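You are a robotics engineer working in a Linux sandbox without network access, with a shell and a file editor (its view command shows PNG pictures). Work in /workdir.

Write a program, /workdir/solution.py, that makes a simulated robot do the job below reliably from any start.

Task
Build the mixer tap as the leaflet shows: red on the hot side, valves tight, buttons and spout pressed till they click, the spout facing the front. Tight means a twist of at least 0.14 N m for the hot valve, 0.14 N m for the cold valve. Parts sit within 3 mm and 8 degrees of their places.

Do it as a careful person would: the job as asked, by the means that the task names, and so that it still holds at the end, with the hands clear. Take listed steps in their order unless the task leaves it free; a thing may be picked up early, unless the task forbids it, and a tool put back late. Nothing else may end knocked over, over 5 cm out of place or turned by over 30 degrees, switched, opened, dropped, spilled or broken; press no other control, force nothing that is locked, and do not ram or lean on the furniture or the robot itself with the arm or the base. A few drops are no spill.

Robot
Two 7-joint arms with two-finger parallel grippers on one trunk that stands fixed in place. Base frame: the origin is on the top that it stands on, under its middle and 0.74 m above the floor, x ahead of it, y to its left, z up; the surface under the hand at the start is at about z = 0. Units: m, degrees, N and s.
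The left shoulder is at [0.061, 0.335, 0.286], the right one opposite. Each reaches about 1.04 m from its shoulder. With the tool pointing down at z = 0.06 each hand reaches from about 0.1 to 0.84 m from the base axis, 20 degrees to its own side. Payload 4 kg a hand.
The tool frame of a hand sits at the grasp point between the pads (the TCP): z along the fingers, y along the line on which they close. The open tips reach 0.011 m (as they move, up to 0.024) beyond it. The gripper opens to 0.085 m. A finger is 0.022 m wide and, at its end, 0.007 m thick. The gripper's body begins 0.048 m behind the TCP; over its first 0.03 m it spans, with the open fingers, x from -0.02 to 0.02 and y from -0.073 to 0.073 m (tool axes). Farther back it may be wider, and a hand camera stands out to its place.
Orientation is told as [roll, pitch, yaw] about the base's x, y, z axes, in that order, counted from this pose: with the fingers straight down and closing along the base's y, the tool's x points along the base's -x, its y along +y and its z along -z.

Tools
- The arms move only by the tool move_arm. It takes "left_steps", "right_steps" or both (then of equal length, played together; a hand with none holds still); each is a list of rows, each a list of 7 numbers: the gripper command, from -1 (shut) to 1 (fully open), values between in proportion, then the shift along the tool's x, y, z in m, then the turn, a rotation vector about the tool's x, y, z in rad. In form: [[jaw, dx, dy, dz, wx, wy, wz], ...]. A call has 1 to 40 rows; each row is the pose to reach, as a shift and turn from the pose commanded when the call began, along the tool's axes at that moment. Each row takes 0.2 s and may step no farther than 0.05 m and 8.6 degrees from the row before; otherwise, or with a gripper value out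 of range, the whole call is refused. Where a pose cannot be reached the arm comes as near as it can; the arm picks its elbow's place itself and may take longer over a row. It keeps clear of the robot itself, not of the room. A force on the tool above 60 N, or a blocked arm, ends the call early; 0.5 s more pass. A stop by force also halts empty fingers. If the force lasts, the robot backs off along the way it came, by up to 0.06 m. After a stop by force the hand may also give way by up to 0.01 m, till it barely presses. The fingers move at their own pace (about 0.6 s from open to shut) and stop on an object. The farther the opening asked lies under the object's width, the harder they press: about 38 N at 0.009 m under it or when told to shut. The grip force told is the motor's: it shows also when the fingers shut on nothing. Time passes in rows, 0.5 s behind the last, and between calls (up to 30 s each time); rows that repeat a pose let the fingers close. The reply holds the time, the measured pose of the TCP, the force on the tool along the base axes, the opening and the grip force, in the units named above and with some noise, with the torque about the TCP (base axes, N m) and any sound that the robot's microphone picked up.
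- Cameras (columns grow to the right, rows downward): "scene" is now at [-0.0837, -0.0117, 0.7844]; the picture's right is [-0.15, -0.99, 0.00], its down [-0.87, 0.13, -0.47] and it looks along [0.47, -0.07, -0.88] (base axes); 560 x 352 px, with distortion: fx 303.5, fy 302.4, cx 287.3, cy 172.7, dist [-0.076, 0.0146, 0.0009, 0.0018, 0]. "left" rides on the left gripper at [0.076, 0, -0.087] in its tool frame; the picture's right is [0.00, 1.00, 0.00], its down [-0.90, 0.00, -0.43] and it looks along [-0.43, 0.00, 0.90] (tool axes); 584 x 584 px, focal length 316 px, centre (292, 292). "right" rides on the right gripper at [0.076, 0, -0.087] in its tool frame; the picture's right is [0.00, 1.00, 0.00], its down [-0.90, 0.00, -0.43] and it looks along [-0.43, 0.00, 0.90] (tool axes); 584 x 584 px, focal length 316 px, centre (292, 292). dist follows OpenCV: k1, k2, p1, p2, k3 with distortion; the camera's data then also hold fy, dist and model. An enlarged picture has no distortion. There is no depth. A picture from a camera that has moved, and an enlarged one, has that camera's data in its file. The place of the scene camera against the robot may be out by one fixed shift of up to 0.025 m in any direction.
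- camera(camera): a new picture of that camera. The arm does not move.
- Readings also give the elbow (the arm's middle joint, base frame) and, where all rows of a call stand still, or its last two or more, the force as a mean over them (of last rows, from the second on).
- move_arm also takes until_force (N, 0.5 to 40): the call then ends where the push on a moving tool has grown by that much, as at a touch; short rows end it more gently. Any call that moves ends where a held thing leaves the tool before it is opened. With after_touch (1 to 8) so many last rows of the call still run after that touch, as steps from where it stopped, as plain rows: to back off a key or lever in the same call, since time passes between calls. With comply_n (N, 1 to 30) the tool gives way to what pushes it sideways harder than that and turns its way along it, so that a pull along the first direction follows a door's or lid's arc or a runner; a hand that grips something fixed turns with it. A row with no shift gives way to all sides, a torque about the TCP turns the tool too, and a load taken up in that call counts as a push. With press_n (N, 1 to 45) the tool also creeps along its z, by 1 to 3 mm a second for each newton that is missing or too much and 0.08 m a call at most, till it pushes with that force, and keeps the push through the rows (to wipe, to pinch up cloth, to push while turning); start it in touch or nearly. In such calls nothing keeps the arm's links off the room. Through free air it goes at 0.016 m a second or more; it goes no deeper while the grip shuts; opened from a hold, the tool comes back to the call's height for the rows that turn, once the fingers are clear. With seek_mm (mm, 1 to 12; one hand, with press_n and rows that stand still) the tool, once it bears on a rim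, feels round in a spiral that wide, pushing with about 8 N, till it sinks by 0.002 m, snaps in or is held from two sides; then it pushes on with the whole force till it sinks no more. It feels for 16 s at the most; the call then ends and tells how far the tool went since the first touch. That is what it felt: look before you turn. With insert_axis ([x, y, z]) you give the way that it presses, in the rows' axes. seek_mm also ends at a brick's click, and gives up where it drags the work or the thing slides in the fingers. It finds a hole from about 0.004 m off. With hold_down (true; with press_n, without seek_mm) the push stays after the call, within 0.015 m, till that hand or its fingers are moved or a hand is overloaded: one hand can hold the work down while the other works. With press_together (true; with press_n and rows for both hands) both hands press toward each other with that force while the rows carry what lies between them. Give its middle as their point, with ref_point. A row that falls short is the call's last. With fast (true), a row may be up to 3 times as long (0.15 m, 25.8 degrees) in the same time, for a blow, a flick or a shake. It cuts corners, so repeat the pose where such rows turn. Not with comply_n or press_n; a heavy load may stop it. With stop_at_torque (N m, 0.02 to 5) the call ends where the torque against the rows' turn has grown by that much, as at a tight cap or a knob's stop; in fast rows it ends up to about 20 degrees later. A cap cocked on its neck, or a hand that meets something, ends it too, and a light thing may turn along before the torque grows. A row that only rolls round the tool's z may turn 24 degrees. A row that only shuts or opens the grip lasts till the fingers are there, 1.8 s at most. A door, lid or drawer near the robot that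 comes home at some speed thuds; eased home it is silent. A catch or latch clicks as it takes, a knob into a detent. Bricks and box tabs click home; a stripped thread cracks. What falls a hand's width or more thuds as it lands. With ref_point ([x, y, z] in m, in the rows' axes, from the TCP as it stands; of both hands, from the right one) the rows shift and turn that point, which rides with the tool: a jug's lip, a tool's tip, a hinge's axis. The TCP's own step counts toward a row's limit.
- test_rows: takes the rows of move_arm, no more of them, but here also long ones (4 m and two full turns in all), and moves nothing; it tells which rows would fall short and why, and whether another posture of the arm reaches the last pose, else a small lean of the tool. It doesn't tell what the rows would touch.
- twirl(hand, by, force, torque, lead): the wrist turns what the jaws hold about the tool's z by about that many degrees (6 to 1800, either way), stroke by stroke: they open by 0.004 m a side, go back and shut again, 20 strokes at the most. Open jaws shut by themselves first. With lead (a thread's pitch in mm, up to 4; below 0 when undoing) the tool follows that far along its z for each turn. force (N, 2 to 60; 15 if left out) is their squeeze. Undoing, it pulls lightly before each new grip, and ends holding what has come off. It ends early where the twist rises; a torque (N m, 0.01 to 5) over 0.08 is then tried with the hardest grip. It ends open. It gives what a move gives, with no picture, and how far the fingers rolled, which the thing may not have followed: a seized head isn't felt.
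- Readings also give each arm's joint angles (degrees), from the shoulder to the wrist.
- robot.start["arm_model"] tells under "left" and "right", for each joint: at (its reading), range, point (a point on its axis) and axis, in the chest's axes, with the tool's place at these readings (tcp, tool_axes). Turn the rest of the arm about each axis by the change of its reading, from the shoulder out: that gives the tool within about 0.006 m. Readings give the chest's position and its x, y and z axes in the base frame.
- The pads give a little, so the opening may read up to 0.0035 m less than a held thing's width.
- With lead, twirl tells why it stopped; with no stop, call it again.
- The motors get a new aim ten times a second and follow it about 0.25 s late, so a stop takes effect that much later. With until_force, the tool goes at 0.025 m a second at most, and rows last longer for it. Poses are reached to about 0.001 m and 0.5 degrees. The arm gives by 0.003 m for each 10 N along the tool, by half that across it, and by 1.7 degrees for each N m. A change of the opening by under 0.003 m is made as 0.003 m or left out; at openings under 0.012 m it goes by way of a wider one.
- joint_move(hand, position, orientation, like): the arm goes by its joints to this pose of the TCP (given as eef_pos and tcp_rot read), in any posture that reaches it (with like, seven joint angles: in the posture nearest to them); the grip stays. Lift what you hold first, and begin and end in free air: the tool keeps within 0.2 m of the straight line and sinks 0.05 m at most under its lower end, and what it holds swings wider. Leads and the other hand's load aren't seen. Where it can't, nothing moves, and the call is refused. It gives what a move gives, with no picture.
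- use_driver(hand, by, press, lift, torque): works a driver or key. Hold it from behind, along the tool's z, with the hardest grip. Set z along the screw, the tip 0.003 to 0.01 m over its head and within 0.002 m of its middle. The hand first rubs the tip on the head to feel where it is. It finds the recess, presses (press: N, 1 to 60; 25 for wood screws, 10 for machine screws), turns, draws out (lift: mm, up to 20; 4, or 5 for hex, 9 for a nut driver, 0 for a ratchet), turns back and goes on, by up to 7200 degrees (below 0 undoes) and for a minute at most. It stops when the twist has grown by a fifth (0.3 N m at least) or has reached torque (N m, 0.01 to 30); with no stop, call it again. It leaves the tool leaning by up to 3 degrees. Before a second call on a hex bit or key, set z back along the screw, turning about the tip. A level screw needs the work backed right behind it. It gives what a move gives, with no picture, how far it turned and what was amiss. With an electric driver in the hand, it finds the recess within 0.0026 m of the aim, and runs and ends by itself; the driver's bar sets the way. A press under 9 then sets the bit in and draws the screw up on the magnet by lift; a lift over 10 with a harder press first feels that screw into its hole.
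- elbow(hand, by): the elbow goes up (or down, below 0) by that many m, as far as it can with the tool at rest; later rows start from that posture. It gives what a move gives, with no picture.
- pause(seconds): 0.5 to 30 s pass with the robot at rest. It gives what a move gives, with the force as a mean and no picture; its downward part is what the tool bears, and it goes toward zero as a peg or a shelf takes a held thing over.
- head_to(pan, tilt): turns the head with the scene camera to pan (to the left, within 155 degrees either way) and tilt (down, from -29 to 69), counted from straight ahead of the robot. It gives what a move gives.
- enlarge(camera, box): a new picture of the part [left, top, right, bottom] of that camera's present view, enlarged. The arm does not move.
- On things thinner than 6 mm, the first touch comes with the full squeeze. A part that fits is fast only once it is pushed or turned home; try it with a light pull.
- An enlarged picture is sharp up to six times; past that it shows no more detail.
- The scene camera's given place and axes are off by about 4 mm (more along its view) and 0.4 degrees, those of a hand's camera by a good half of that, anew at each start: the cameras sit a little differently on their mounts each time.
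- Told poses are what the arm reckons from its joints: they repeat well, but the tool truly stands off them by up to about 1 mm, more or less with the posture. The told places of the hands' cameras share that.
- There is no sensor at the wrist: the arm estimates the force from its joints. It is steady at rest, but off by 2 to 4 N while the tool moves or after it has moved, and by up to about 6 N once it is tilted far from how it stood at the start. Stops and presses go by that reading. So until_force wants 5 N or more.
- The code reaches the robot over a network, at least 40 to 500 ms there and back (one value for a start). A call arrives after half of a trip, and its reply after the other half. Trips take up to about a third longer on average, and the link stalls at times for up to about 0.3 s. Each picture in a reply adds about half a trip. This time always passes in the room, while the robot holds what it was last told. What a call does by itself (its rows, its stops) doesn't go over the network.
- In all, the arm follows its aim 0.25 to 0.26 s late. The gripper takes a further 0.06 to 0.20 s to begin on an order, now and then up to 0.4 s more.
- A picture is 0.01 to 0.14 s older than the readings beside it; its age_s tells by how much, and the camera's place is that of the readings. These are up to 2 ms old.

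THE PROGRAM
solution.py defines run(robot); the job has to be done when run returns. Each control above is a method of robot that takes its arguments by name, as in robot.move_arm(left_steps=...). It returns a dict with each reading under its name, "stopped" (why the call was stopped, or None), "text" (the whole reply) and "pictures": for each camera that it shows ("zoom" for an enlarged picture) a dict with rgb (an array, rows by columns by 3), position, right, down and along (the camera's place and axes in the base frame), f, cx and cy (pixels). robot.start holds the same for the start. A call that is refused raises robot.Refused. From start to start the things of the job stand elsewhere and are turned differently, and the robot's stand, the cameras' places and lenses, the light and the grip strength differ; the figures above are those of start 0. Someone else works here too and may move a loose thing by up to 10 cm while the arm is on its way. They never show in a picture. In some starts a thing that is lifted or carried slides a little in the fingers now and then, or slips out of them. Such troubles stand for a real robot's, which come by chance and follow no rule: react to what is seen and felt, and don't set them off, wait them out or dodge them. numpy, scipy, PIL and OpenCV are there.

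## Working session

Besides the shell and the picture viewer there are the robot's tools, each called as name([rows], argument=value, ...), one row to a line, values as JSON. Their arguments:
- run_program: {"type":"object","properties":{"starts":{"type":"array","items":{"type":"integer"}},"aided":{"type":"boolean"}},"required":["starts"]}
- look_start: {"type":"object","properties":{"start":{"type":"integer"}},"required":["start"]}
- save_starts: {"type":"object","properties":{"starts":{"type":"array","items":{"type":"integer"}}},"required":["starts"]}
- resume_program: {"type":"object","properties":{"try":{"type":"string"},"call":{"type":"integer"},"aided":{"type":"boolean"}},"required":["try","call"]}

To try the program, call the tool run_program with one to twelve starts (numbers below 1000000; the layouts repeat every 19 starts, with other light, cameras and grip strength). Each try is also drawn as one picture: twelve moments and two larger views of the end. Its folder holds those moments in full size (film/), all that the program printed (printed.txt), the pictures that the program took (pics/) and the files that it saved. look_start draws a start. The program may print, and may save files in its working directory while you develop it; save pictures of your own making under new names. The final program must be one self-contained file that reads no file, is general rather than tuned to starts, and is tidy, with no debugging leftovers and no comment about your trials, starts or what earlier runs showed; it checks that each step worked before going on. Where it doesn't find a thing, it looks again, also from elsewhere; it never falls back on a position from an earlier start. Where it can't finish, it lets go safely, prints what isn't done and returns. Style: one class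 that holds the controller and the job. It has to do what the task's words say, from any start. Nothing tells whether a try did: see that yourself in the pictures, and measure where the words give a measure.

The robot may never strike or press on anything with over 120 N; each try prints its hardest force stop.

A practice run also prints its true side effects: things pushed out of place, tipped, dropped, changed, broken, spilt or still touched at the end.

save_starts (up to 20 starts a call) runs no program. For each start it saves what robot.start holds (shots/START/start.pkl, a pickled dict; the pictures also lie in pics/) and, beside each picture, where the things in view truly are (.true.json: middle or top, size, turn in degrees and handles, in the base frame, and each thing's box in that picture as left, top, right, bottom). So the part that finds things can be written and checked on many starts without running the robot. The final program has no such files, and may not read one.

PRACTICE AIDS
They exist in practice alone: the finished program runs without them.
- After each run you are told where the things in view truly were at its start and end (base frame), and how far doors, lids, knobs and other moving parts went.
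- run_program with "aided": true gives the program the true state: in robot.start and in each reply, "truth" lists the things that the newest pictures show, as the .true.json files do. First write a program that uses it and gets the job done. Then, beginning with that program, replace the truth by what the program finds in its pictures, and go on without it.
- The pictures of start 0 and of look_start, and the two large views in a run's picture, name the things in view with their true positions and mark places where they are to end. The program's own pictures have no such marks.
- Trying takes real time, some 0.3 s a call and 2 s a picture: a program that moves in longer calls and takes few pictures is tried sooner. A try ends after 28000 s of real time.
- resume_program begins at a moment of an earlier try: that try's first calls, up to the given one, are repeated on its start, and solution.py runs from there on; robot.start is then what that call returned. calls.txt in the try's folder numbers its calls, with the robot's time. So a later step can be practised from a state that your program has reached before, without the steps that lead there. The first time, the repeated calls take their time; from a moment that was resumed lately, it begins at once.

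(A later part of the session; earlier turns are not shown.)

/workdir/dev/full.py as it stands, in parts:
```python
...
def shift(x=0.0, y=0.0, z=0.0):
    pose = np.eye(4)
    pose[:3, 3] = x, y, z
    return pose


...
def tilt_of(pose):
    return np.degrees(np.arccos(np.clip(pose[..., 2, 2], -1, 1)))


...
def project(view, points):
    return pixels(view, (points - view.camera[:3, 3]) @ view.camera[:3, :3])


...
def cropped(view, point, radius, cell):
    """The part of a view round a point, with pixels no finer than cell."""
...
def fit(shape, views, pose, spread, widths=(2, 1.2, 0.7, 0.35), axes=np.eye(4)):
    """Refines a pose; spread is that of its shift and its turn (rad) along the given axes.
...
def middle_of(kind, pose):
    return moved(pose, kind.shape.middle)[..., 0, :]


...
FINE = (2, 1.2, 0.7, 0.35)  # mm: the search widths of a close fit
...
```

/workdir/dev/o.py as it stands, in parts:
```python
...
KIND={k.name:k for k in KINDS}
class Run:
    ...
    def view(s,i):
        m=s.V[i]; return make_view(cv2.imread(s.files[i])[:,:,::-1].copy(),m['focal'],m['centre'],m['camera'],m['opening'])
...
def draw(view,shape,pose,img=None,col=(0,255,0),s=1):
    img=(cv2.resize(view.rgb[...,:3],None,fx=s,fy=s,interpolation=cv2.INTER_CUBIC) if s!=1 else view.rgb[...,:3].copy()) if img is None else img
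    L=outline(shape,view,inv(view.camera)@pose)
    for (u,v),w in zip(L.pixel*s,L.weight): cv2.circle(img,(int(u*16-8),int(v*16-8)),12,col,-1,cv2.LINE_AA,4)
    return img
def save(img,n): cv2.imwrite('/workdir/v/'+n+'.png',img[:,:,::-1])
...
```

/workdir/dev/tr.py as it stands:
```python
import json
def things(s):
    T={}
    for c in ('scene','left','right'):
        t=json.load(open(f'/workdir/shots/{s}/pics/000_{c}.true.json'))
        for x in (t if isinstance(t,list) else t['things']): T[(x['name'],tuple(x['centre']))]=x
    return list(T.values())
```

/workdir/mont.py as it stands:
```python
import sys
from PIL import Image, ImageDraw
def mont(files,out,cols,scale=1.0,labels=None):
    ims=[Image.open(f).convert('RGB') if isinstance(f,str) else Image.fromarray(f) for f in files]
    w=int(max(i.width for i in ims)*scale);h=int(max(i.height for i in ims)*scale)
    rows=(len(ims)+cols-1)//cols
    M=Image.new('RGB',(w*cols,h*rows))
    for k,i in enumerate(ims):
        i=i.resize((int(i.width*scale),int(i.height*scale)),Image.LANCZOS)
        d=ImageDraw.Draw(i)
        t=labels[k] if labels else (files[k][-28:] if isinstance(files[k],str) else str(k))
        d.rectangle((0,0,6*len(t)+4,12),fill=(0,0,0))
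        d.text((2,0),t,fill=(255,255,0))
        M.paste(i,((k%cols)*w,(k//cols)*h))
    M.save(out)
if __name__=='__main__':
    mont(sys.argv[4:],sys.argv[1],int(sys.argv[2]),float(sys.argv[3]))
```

run_program(starts=[8], aided=true)

```text
start 8: the program ran to its end; ended at 470 s after 222 calls; force stops 0; side effects: none; picture: runs/011_start8/film.png
truly, at the start (base frame, m): fibre washer middle [0.29, 0.275, 0.023], turned -90.0 degrees; valve cover middle [0.362, 0.367, 0.036], turned -51.0 degrees; cross handle middle [0.472, 0.426, 0.021], turned -80.0 degrees; fibre washer middle [0.29, -0.095, 0.023], turned -90.0 degrees; valve cover middle [0.298, -0.17, 0.036], turned -177.0 degrees; cross handle middle [0.471, -0.242, 0.021], turned 64.0 degrees; spout ring middle [0.468, -0.025, 0.019], turned 83.0 degrees; hot valve middle [0.365, 0.275, 0.046], turned -90.0 degrees; hot button middle [0.453, 0.328, 0.018], turned -98.0 degrees; cold valve middle [0.365, -0.095, 0.046], turned -90.0 degrees; cold button middle [0.463, -0.143, 0.018], turned 33.0 degrees; spout middle [0.45, 0.137, 0.03], turned 20.0 degrees; tap leaflet middle [0.631, 0.117, 0.133], turned -91.0 degrees; tap body middle [0.315, 0.09, 0.045], turned -90.0 degrees; tap parts board middle [0.375, 0.09, 0.014], turned -90.0 degrees
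truly, at the end (base frame, m): fibre washer middle [0.314, 0.164, 0.068], turned -90.0 degrees; valve cover middle [0.362, 0.367, 0.036], turned -51.0 degrees; cross handle middle [0.472, 0.426, 0.021], turned -80.0 degrees; fibre washer middle [0.315, 0.013, 0.068], turned -102.0 degrees; valve cover middle [0.298, -0.17, 0.036], turned -177.0 degrees; cross handle middle [0.471, -0.242, 0.021], turned 64.0 degrees; spout ring middle [0.468, -0.025, 0.019], turned 83.0 degrees; hot valve middle [0.365, 0.275, 0.046], turned -90.0 degrees; hot button middle [0.453, 0.328, 0.018], turned -98.0 degrees; cold valve middle [0.314, 0.012, 0.088], turned -89.0 degrees; cold button middle [0.463, -0.143, 0.018], turned 33.0 degrees; spout middle [0.45, 0.137, 0.03], turned 20.0 degrees; tap body middle [0.314, 0.088, 0.045], turned -90.0 degrees; tap leaflet middle [0.631, 0.117, 0.133], turned -91.0 degrees; tap parts board middle [0.375, 0.09, 0.014], turned -90.0 degrees
 15 short by [ -0.8  -1.7 -14.9]
cold valve: it does not come up freely
[ 380.0 c174 cpu22] == cold valve
[ 388.9 c185 cpu35] search
      valve red [364.  276.3  14. ] t0.0 h-0 | err [-1.   1.3 -0.5] true tilt 0 yaw -90.0
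      spout None [409.5 233.2  25.7] t90.0 h-178 | err [ 1.9  2.8 -2.7] true tilt 90 yaw 20.0
      ring None [466.8 -24.8  14. ] t0.0 h-0 | err [-1.2  0.2  2. ] true tilt 0 yaw 83.0
      handle None [ 469.8 -241.8   14. ] t0.0 h64 | err [-1.2  0.2  2. ] true tilt 0 yaw 64.0
      handle None [470.5 427.5  14. ] t0.0 h11 | err [-1.5  1.5  2. ] true tilt 0 yaw -80.0
      button None [369.5 -93.2  18.2] t26.0 h-178 | err [-96.1  49.6   5.6] true tilt 0 yaw 33.0
      cover None [ 296.1 -169.2   14.2] t0.0 h-1 | err [-1.9  0.8  1.7] true tilt 0 yaw -177.0
      cover None [359.4 367.6  14.2] t0.0 h-1 | err [-2.5  0.6  1.7] true tilt 0 yaw -51.0
      valve None [353.  -93.3  13.9] t0.0 h-1 | err [  39.1 -105.3  -42.6] true tilt 0 yaw -89.0
      button red [450.8 328.6  14. ] t0.0 h-1 | err [-2.2  0.6  2. ] true tilt 0 yaw -98.0
      look#62 valve seen 0.28 [366.  -87.2  -0.9] t0.0 h-0 | err [ 52.1 -99.2 -57.4] true tilt 0 yaw -89.0
      look#63 valve seen 0.49 [361.4 -91.8 -17.8] t0.0 h-1 | err [  47.4 -103.8  -74.3] true tilt 0 yaw -89.0
cold valve: there is no way to grasp it
[ 419.4 c193 cpu37] == cold valve
      look#64 valve seen 0.49 [368.5 -95.9  -7.9] t6.1 h-1 | err [  51.3 -106.8  -64.6] true tilt 0 yaw -89.0
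      look#65 valve seen 0.52 [379.6 -95.6 -18.6] t9.2 h-0 | err [  60.6 -107.2  -75.5] true tilt 0 yaw -89.0
cold valve: there is no way to grasp it
[ 436.6 c201 cpu39] == cold valve
      look#66 valve seen 0.53 [373.3 -98.8  -8.7] t12.6 h-1 | err [  53.4 -107.3  -66. ] true tilt 0 yaw -89.0
cold valve: there is no way to grasp it
[ 444.5 c206 cpu41] == cold valve
      look#67 valve seen 0.85 [374.9 -99.7 -21.2] t12.3 h-1 | err [  55.1 -108.4  -78.4] true tilt 0 yaw -89.0
cold valve: there is no way to grasp it
[ 451.6 c211 cpu42] == cold valve
      look#68 valve seen 0.85 [374.8 -99.6 -20.6] t12.4 h-1 | err [  54.9 -108.2  -77.8] true tilt 0 yaw -89.0
cold valve: there is no way to grasp it
[ 459.4 c216 cpu44] == cold valve
      look#69 valve seen 0.85 [ 375.1 -100.   -20.6] t12.9 h-1 | err [  55.  -108.4  -77.9] true tilt 0 yaw -89.0
cold valve: there is no way to grasp it
Not done: cold valve, hot valve, hot cover, cold cover, cold handle, hot handle, hot button, cold button, ring, spout.
[ 469.7 c222 cpu45] end
```

```bash
cd /workdir; head -90 runs/011_start8/printed.txt | cut -c1-200
```

```text
[   9.7 c5 cpu1] bench [315.2  98.5  -2.4] t0.1 h-0 leaflet 0.025 seen 0.56
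[  32.3 c17 cpu2] calibrated right [316.1  90.8   0. ] t0.0 h-1 mount [ 0.4  0.5  0.7  4.2 -3.4  1.6] drift [-0.2  0.6  0.4] hot 1
[  63.3 c31 cpu2] calibrated left [315.   90.3   0.2] t0.0 h0 mount [ 0.1  0.7  4.  -1.9  1.4 -3.2] drift [-0.8  0.7 -0.1] hot 1
[  63.3 c31 cpu2] == hot washer
[  68.5 c41 cpu16] search
      valve blue [364.  -95.1  14. ] t0.0 h0 | err [-1.  -0.1 -0.5] true tilt 0 yaw -90.0
      valve red [363.8 276.2  14. ] t0.0 h0 | err [-1.2  1.2 -0.5] true tilt 0 yaw -90.0
      spout None [410.  232.9  25. ] t89.5 h-179 | err [ 1.8  2.3 -2.8] true tilt 90 yaw 20.0
      washer None [292.5 -96.   14. ] t0.0 h0 | err [ 2.5 -1.  -7. ] true tilt 0 yaw -90.0
      washer None [292.3 279.1  14. ] t0.0 h0 | err [ 2.3  4.1 -7. ] true tilt 0 yaw -90.0
      ring None [466.7 -24.8  14. ] t0.0 h0 | err [-1.3  0.2  2. ] true tilt 0 yaw 83.0
      handle None [ 469.7 -241.8   14. ] t0.0 h64 | err [-1.3  0.2  2. ] true tilt 0 yaw 64.0
      handle None [470.6 427.4  14. ] t0.0 h11 | err [-1.4  1.4  2. ] true tilt 0 yaw -80.0
      cover None [ 296.1 -169.2   14.2] t0.0 h0 | err [-1.9  0.8  1.7] true tilt 0 yaw -177.0
      cover None [359.3 367.5  14.2] t0.0 h0 | err [-2.7  0.5  1.7] true tilt 0 yaw -51.0
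      button red [450.7 328.7  14. ] t0.0 h0 | err [-2.3  0.7  2. ] true tilt 0 yaw -98.0
      button blue [ 461.3 -143.    14. ] t0.0 h0 | err [-1.7  0.   2. ] true tilt 0 yaw 33.0
      look#18 washer seen 0.79 [288.  274.1  18.1] t0.0 h0 | err [-2.  -0.9 -2.9] true tilt 0 yaw -90.0
      look#19 washer seen 0.83 [289.4 275.   19.8] t0.0 h0 | err [-0.6  0.  -1.2] true tilt 0 yaw -90.0
      look#20 washer seen 0.83 [289.3 275.4  20. ] t0.0 h0 | err [-0.6  0.4 -1. ] true tilt 0 yaw -90.0
[ 104.3 c50 cpu17] grasped washer left lean -10 cost 15.0 opening 0.0328 tool [293.2 274.5  43.4] t9.7 h165
      hold#21 moved 2.0 seen [0.55, 0.5, 0.53, 0.55] d [-1.9 -0.   0.1] tilt 1.5 spin -0.0 | err [-2.   0.2 -2.2] true tilt 0 yaw -90.0
      place#22 [0.82] [-0.1 -0.1]
      hold#23 moved 0.8 seen [0.54, 0.46, 0.47, 0.52] d [ 0.5  0.2 -0.4] tilt 0.3 spin -0.1 | err [-1.2  0.8 -2.5] true tilt 2 yaw -90.0
[ 116.1 c59 cpu18]     touch 7 short by [ 0.4 -0.2  1.4]
      look#24 washer seen 0.82 [314.6 166.   63.3] t0.0 h0 | err [-1.4 -0.  -2.7] true tilt 0 yaw -89.0
      look#25 washer seen 0.79 [315.5 165.6  64.8] t2.3 h0 | err [-0.5 -0.4 -1.2] true tilt 0 yaw -89.0
hot washer: it does not sit on its place
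[ 123.2 c65 cpu18] == hot washer
      look#26 washer seen 0.77 [315.9 165.4  65.9] t0.0 h0 | err [-0.1 -0.6 -0.1] true tilt 0 yaw -89.0
[ 134.2 c70 cpu18] grasped washer left lean 0 cost 50.0 opening 0.0328 tool [315.7 165.5  89.6] t0.1 h-164
      hold#27 moved 1.0 seen [0.58, 0.47, 0.56, 0.58] d [-0.3  0.2 -0. ] tilt 2.8 spin 0.0 | err [-0.3 -0.2  0.2] true tilt 0 yaw -90.0
      place#28 [0.79] [-0.3 -0.5]
      hold#29 moved 0.7 seen [0.64, 0.64, 0.61, 0.56] d [ 0.4 -0.2 -0.4] tilt 0.5 spin -0.0 | err [-0.4  0.2 -0.6] true tilt 3 yaw -90.0
[ 146.6 c80 cpu19]     touch 7 short by [-0.5  0.1  2.2]
      look#30 washer seen 0.84 [317.1 166.6  69.8] t4.2 h0 | err [1.9 0.6 3.8] true tilt 0 yaw -90.0
      look#31 washer seen 0.86 [314.7 165.2  65.7] t0.0 h0 | err [-0.3 -0.8 -0.3] true tilt 0 yaw -90.0
[ 153.9 c86 cpu19]    done hot washer [-0.2 -1.1 -0.5] t0.0 h0
[ 153.9 c86 cpu19] == cold washer
      look#32 washer seen 0.93 [290.5 -94.7  20.5] t0.0 h-1 | err [ 0.5  0.3 -0.5] true tilt 0 yaw -90.0
      look#33 washer seen 0.95 [290.5 -94.7  20.4] t0.0 h159 | err [ 0.5  0.3 -0.6] true tilt 0 yaw -90.0
[ 176.3 c95 cpu19] grasped washer right lean 0 cost 0.0 opening 0.0328 tool [290.7 -94.5  43.7] t0.3 h-76
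      hold#34 moved 2.3 seen [0.64, 0.62, 0.61, 0.64] d [-1.5  0.   0.8] tilt 3.0 spin 0.0 | err [ 0.2 -1.  -2.6] true tilt 1 yaw -100.0
      place#35 [0.92] [ 0.3 -0. ]
      hold#36 moved 0.3 seen [0.64, 0.63, 0.64, 0.64] d [-0.1  0.1  0.2] tilt 0.4 spin 0.1 | err [-0.1 -1.  -2.4] true tilt 3 yaw -100.0
      look#37 washer seen 0.90 [315.5  16.8  67.9] t7.5 h150 | err [ 0.5  1.1 -0.1] true tilt 6 yaw -101.0
      look#38 washer seen 0.82 [315.6  16.6  66.3] t6.8 h150 | err [ 0.6  0.8 -1.7] true tilt 6 yaw -101.0
cold washer: it does not sit on its place
[ 200.1 c113 cpu20] == cold washer
      look#39 washer seen 0.86 [315.3  16.5  66.9] t7.0 h150 | err [ 0.3  0.8 -1.1] true tilt 6 yaw -101.0
[ 210.6 c118 cpu20] grasped washer right lean 0 cost 0.0 opening 0.0332 tool [315.2  18.7  90.8] t6.7 h-90
      hold#40 moved 2.0 seen [0.61, 0.59, 0.61, 0.61] d [-1.3 -0.3  0.9] tilt 1.8 spin -0.0 | err [ 0.3 -1.1 -1.5] true tilt 1 yaw -101.0
      place#41 [0.93] [ 0.2 -0.4]
      hold#42 moved 0.7 seen [0.69, 0.69, 0.69, 0.65] d [ 0.4 -0.   0. ] tilt 1.4 spin -0.0 | err [ 0.3 -0.8 -2.3] true tilt 2 yaw -102.0
      look#43 washer seen 0.88 [316.1  15.   64.9] t0.0 h150 | err [ 0.1  0.  -1.1] true tilt 0 yaw -102.0
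[ 225.8 c131 cpu21]    done cold washer [ 0.7  0.3 -1.1] t0.0 h150
[ 225.8 c131 cpu21] == cold valve
      look#44 valve seen 0.71 [365.6 -94.   14.8] t0.0 h-1 | err [0.6 1.  0.3] true tilt 0 yaw -90.0
[ 235.7 c136 cpu21] grasped valve right lean 0 cost 0.0 opening 0.0276 tool [366.  -93.8  57.4] t0.0 h-120
      hold#45 moved 1.8 seen [0.67, 0.65, 0.65, 0.66] d [ 0.1 -0.   1.5] tilt 0.8 spin 0.0 | err [0.7 1.6 0.2] true tilt 1 yaw -90.0
      place#46 [0.82] [0.4 0. ]
      hold#47 moved 1.3 seen [0.58, 0.58, 0.58, 0.56] d [-0.8  0.2  0.8] tilt 0.2 spin 0.0 | err [-0.7  0.7 -1.4] true tilt 1 yaw -90.0
      hold#48 moved 0.3 seen [0.57, 0.61, 0.55, 0.57] d [ 0.1 -0.   0.2] tilt 0.2 spin -0.0 | err [-0.5  0.  -1.8] true tilt 1 yaw -90.0
[ 318.5 c151 cpu22]     fingers rolled: 940.0
[ 344.0 c152 cpu22]     fingers rolled: 119.0
[ 344.0 c152 cpu22]     stopped twirl the twist at the wrist rose to the torque asked for
[ 349.4 c155 cpu22]     stopped move_arm stopped in row 4 (right hand): the torque grew by the amount asked; the commanded pose is 
[ 349.4 c155 cpu22]      {'stop_at_torque': 0.3} went [ 0.  -0.1  0. ] 4.3 [0.04, 0.05, -0.06]
      look#49 valve seen 0.69 [312.9  15.   54.5] t3.4 h-1 | err [-0.2  1.1 -2.1] true tilt 0 yaw -89.0
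      look#50 valve seen 0.81 [311.3  13.2  63.6] t3.7 h-1 | err [-1.9  0.1  7.1] true tilt 0 yaw -89.0
cold valve: it does not sit on its place
[ 356.9 c161 cpu22] == cold valve
      look#51 valve seen 0.64 [314.4  15.1  54. ] t0.0 h-1 | err [-0.5  1.1 -2.5] true tilt 0 yaw -89.0
      look#52 valve seen 0.61 [314.5  15.   54.6] t0.0 h-1 | err [-0.5  1.  -1.9] true tilt 0 yaw -89.0
[ 371.3 c169 cpu22] grasped valve right lean 0 cost 0.0 opening 0.0276 tool [314.5  15.   98.8] t0.4 h179
[ 373.1 c170 cpu22]     touch 15 short by [ -0.8  -1.7 -14.9]
cold valve: it does not come up freely
[ 380.0 c174 cpu22] == cold valve
[ 388.9 c185 cpu35] search
      valve red [364.  276.3  14. ] t0.0 h-0 | err [-1.   1.3 -0.5] true tilt 0 yaw -90.0
      spout None [409.5 233.2  25.7] t90.0 h-178 | err [ 1.9  2.8 -2.7] true tilt 90 yaw 20.0
      ring None [466.8 -24.8  14. ] t0.0 h-0 | err [-1.2  0.2  2. ] true tilt 0 yaw 83.0
      handle None [ 469.8 -241.8   14. ] t0.0 h64 | err [-1.2  0.2  2. ] true tilt 0 yaw 64.0
      handle None [470.5 427.5  14. ] t0.0 h11 | err [-1.5  1.5  2. ] true tilt 0 yaw -80.0
      button None [369.5 -93.2  18.2] t26.0 h-178 | err [-96.1  49.6   5.6] true tilt 0 yaw 33.0
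      cover None [ 296.1 -169.2   14.2] t0.0 h-1 | err [-1.9  0.8  1.7] true tilt 0 yaw -177.0
      cover None [359.4 367.6  14.2] t0.0 h-1 | err [-2.5  0.6  1.7] true tilt 0 yaw -51.0
      valve None [353.  -93.3  13.9] t0.0 h-1 | err [  39.1 -105.3  -42.6] true tilt 0 yaw -89.0
      button red [450.8 328.6  14. ] t0.0 h-1 | err [-2.2  0.6  2. ] true tilt 0 yaw -98.0
      look#62 valve seen 0.28 [366.  -87.2  -0.9] t0.0 h-0 | err [ 52.1 -99.2 -57.4] true tilt 0 yaw -89.0
```

```bash
cd /workdir; cat > dev/w1.py <<'E'
exec(open('/workdir/dev/o.py').read())
r=Run(sys.argv[1]); k=KIND[sys.argv[2]]; ims=[]
for i in map(int,sys.argv[3:]):
    v=r.view(i); m=r.V[i]; T=[t for t in m['truth'] if k.name in t['name'].split()[-1]]
    t=min(T,key=lambda t:norm(project(v,np.array(t['centre']))-np.array(v.rgb.shape[1::-1])/2))
    p=shift(*t['centre'])@shift(*-k.shape.middle)
    if m['held']: p=m['tool']@m['held'][1]
    c=cropped(v,middle_of(k,p),k.size*0.95,0.00005)
    p,s=fit(k.shape,[c],p,[.003]*3+[.03,.03,.03],FINE); print(i,s,1000*(middle_of(k,p)-t['centre']),tilt_of(p))
    sc=400/max(c.rgb.shape[:2]); a=cv2.resize(c.rgb,None,fx=sc,fy=sc,interpolation=cv2.INTER_CUBIC); b=draw(c,k.shape,p,s=sc)
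    pad=lambda x:np.pad(x[:400,:400],((0,400-min(400,x.shape[0])),(0,400-min(400,x.shape[1])),(0,0)))
    ims.append(np.vstack([pad(a),pad(b)]))
save(np.hstack(ims),'a')
E
export OPENBLAS_NUM_THREADS=1; python3 dev/w1.py 011_start8 washer 18 21 30 34
```

```text
18 [0.8119767228776789] [-0.62 -0.1  -1.  ] 2.3852397806831624
21 [0.5728254045215629] [-0.2  -0.25 -0.62] 0.41429522137478214
30 [0.8912546569874921] [-0.58 -0.25 -0.67] 0.4800447890172279
34 [0.5637882396154431] [ 0.18 -0.04 -1.45] 1.3835601023870714
```

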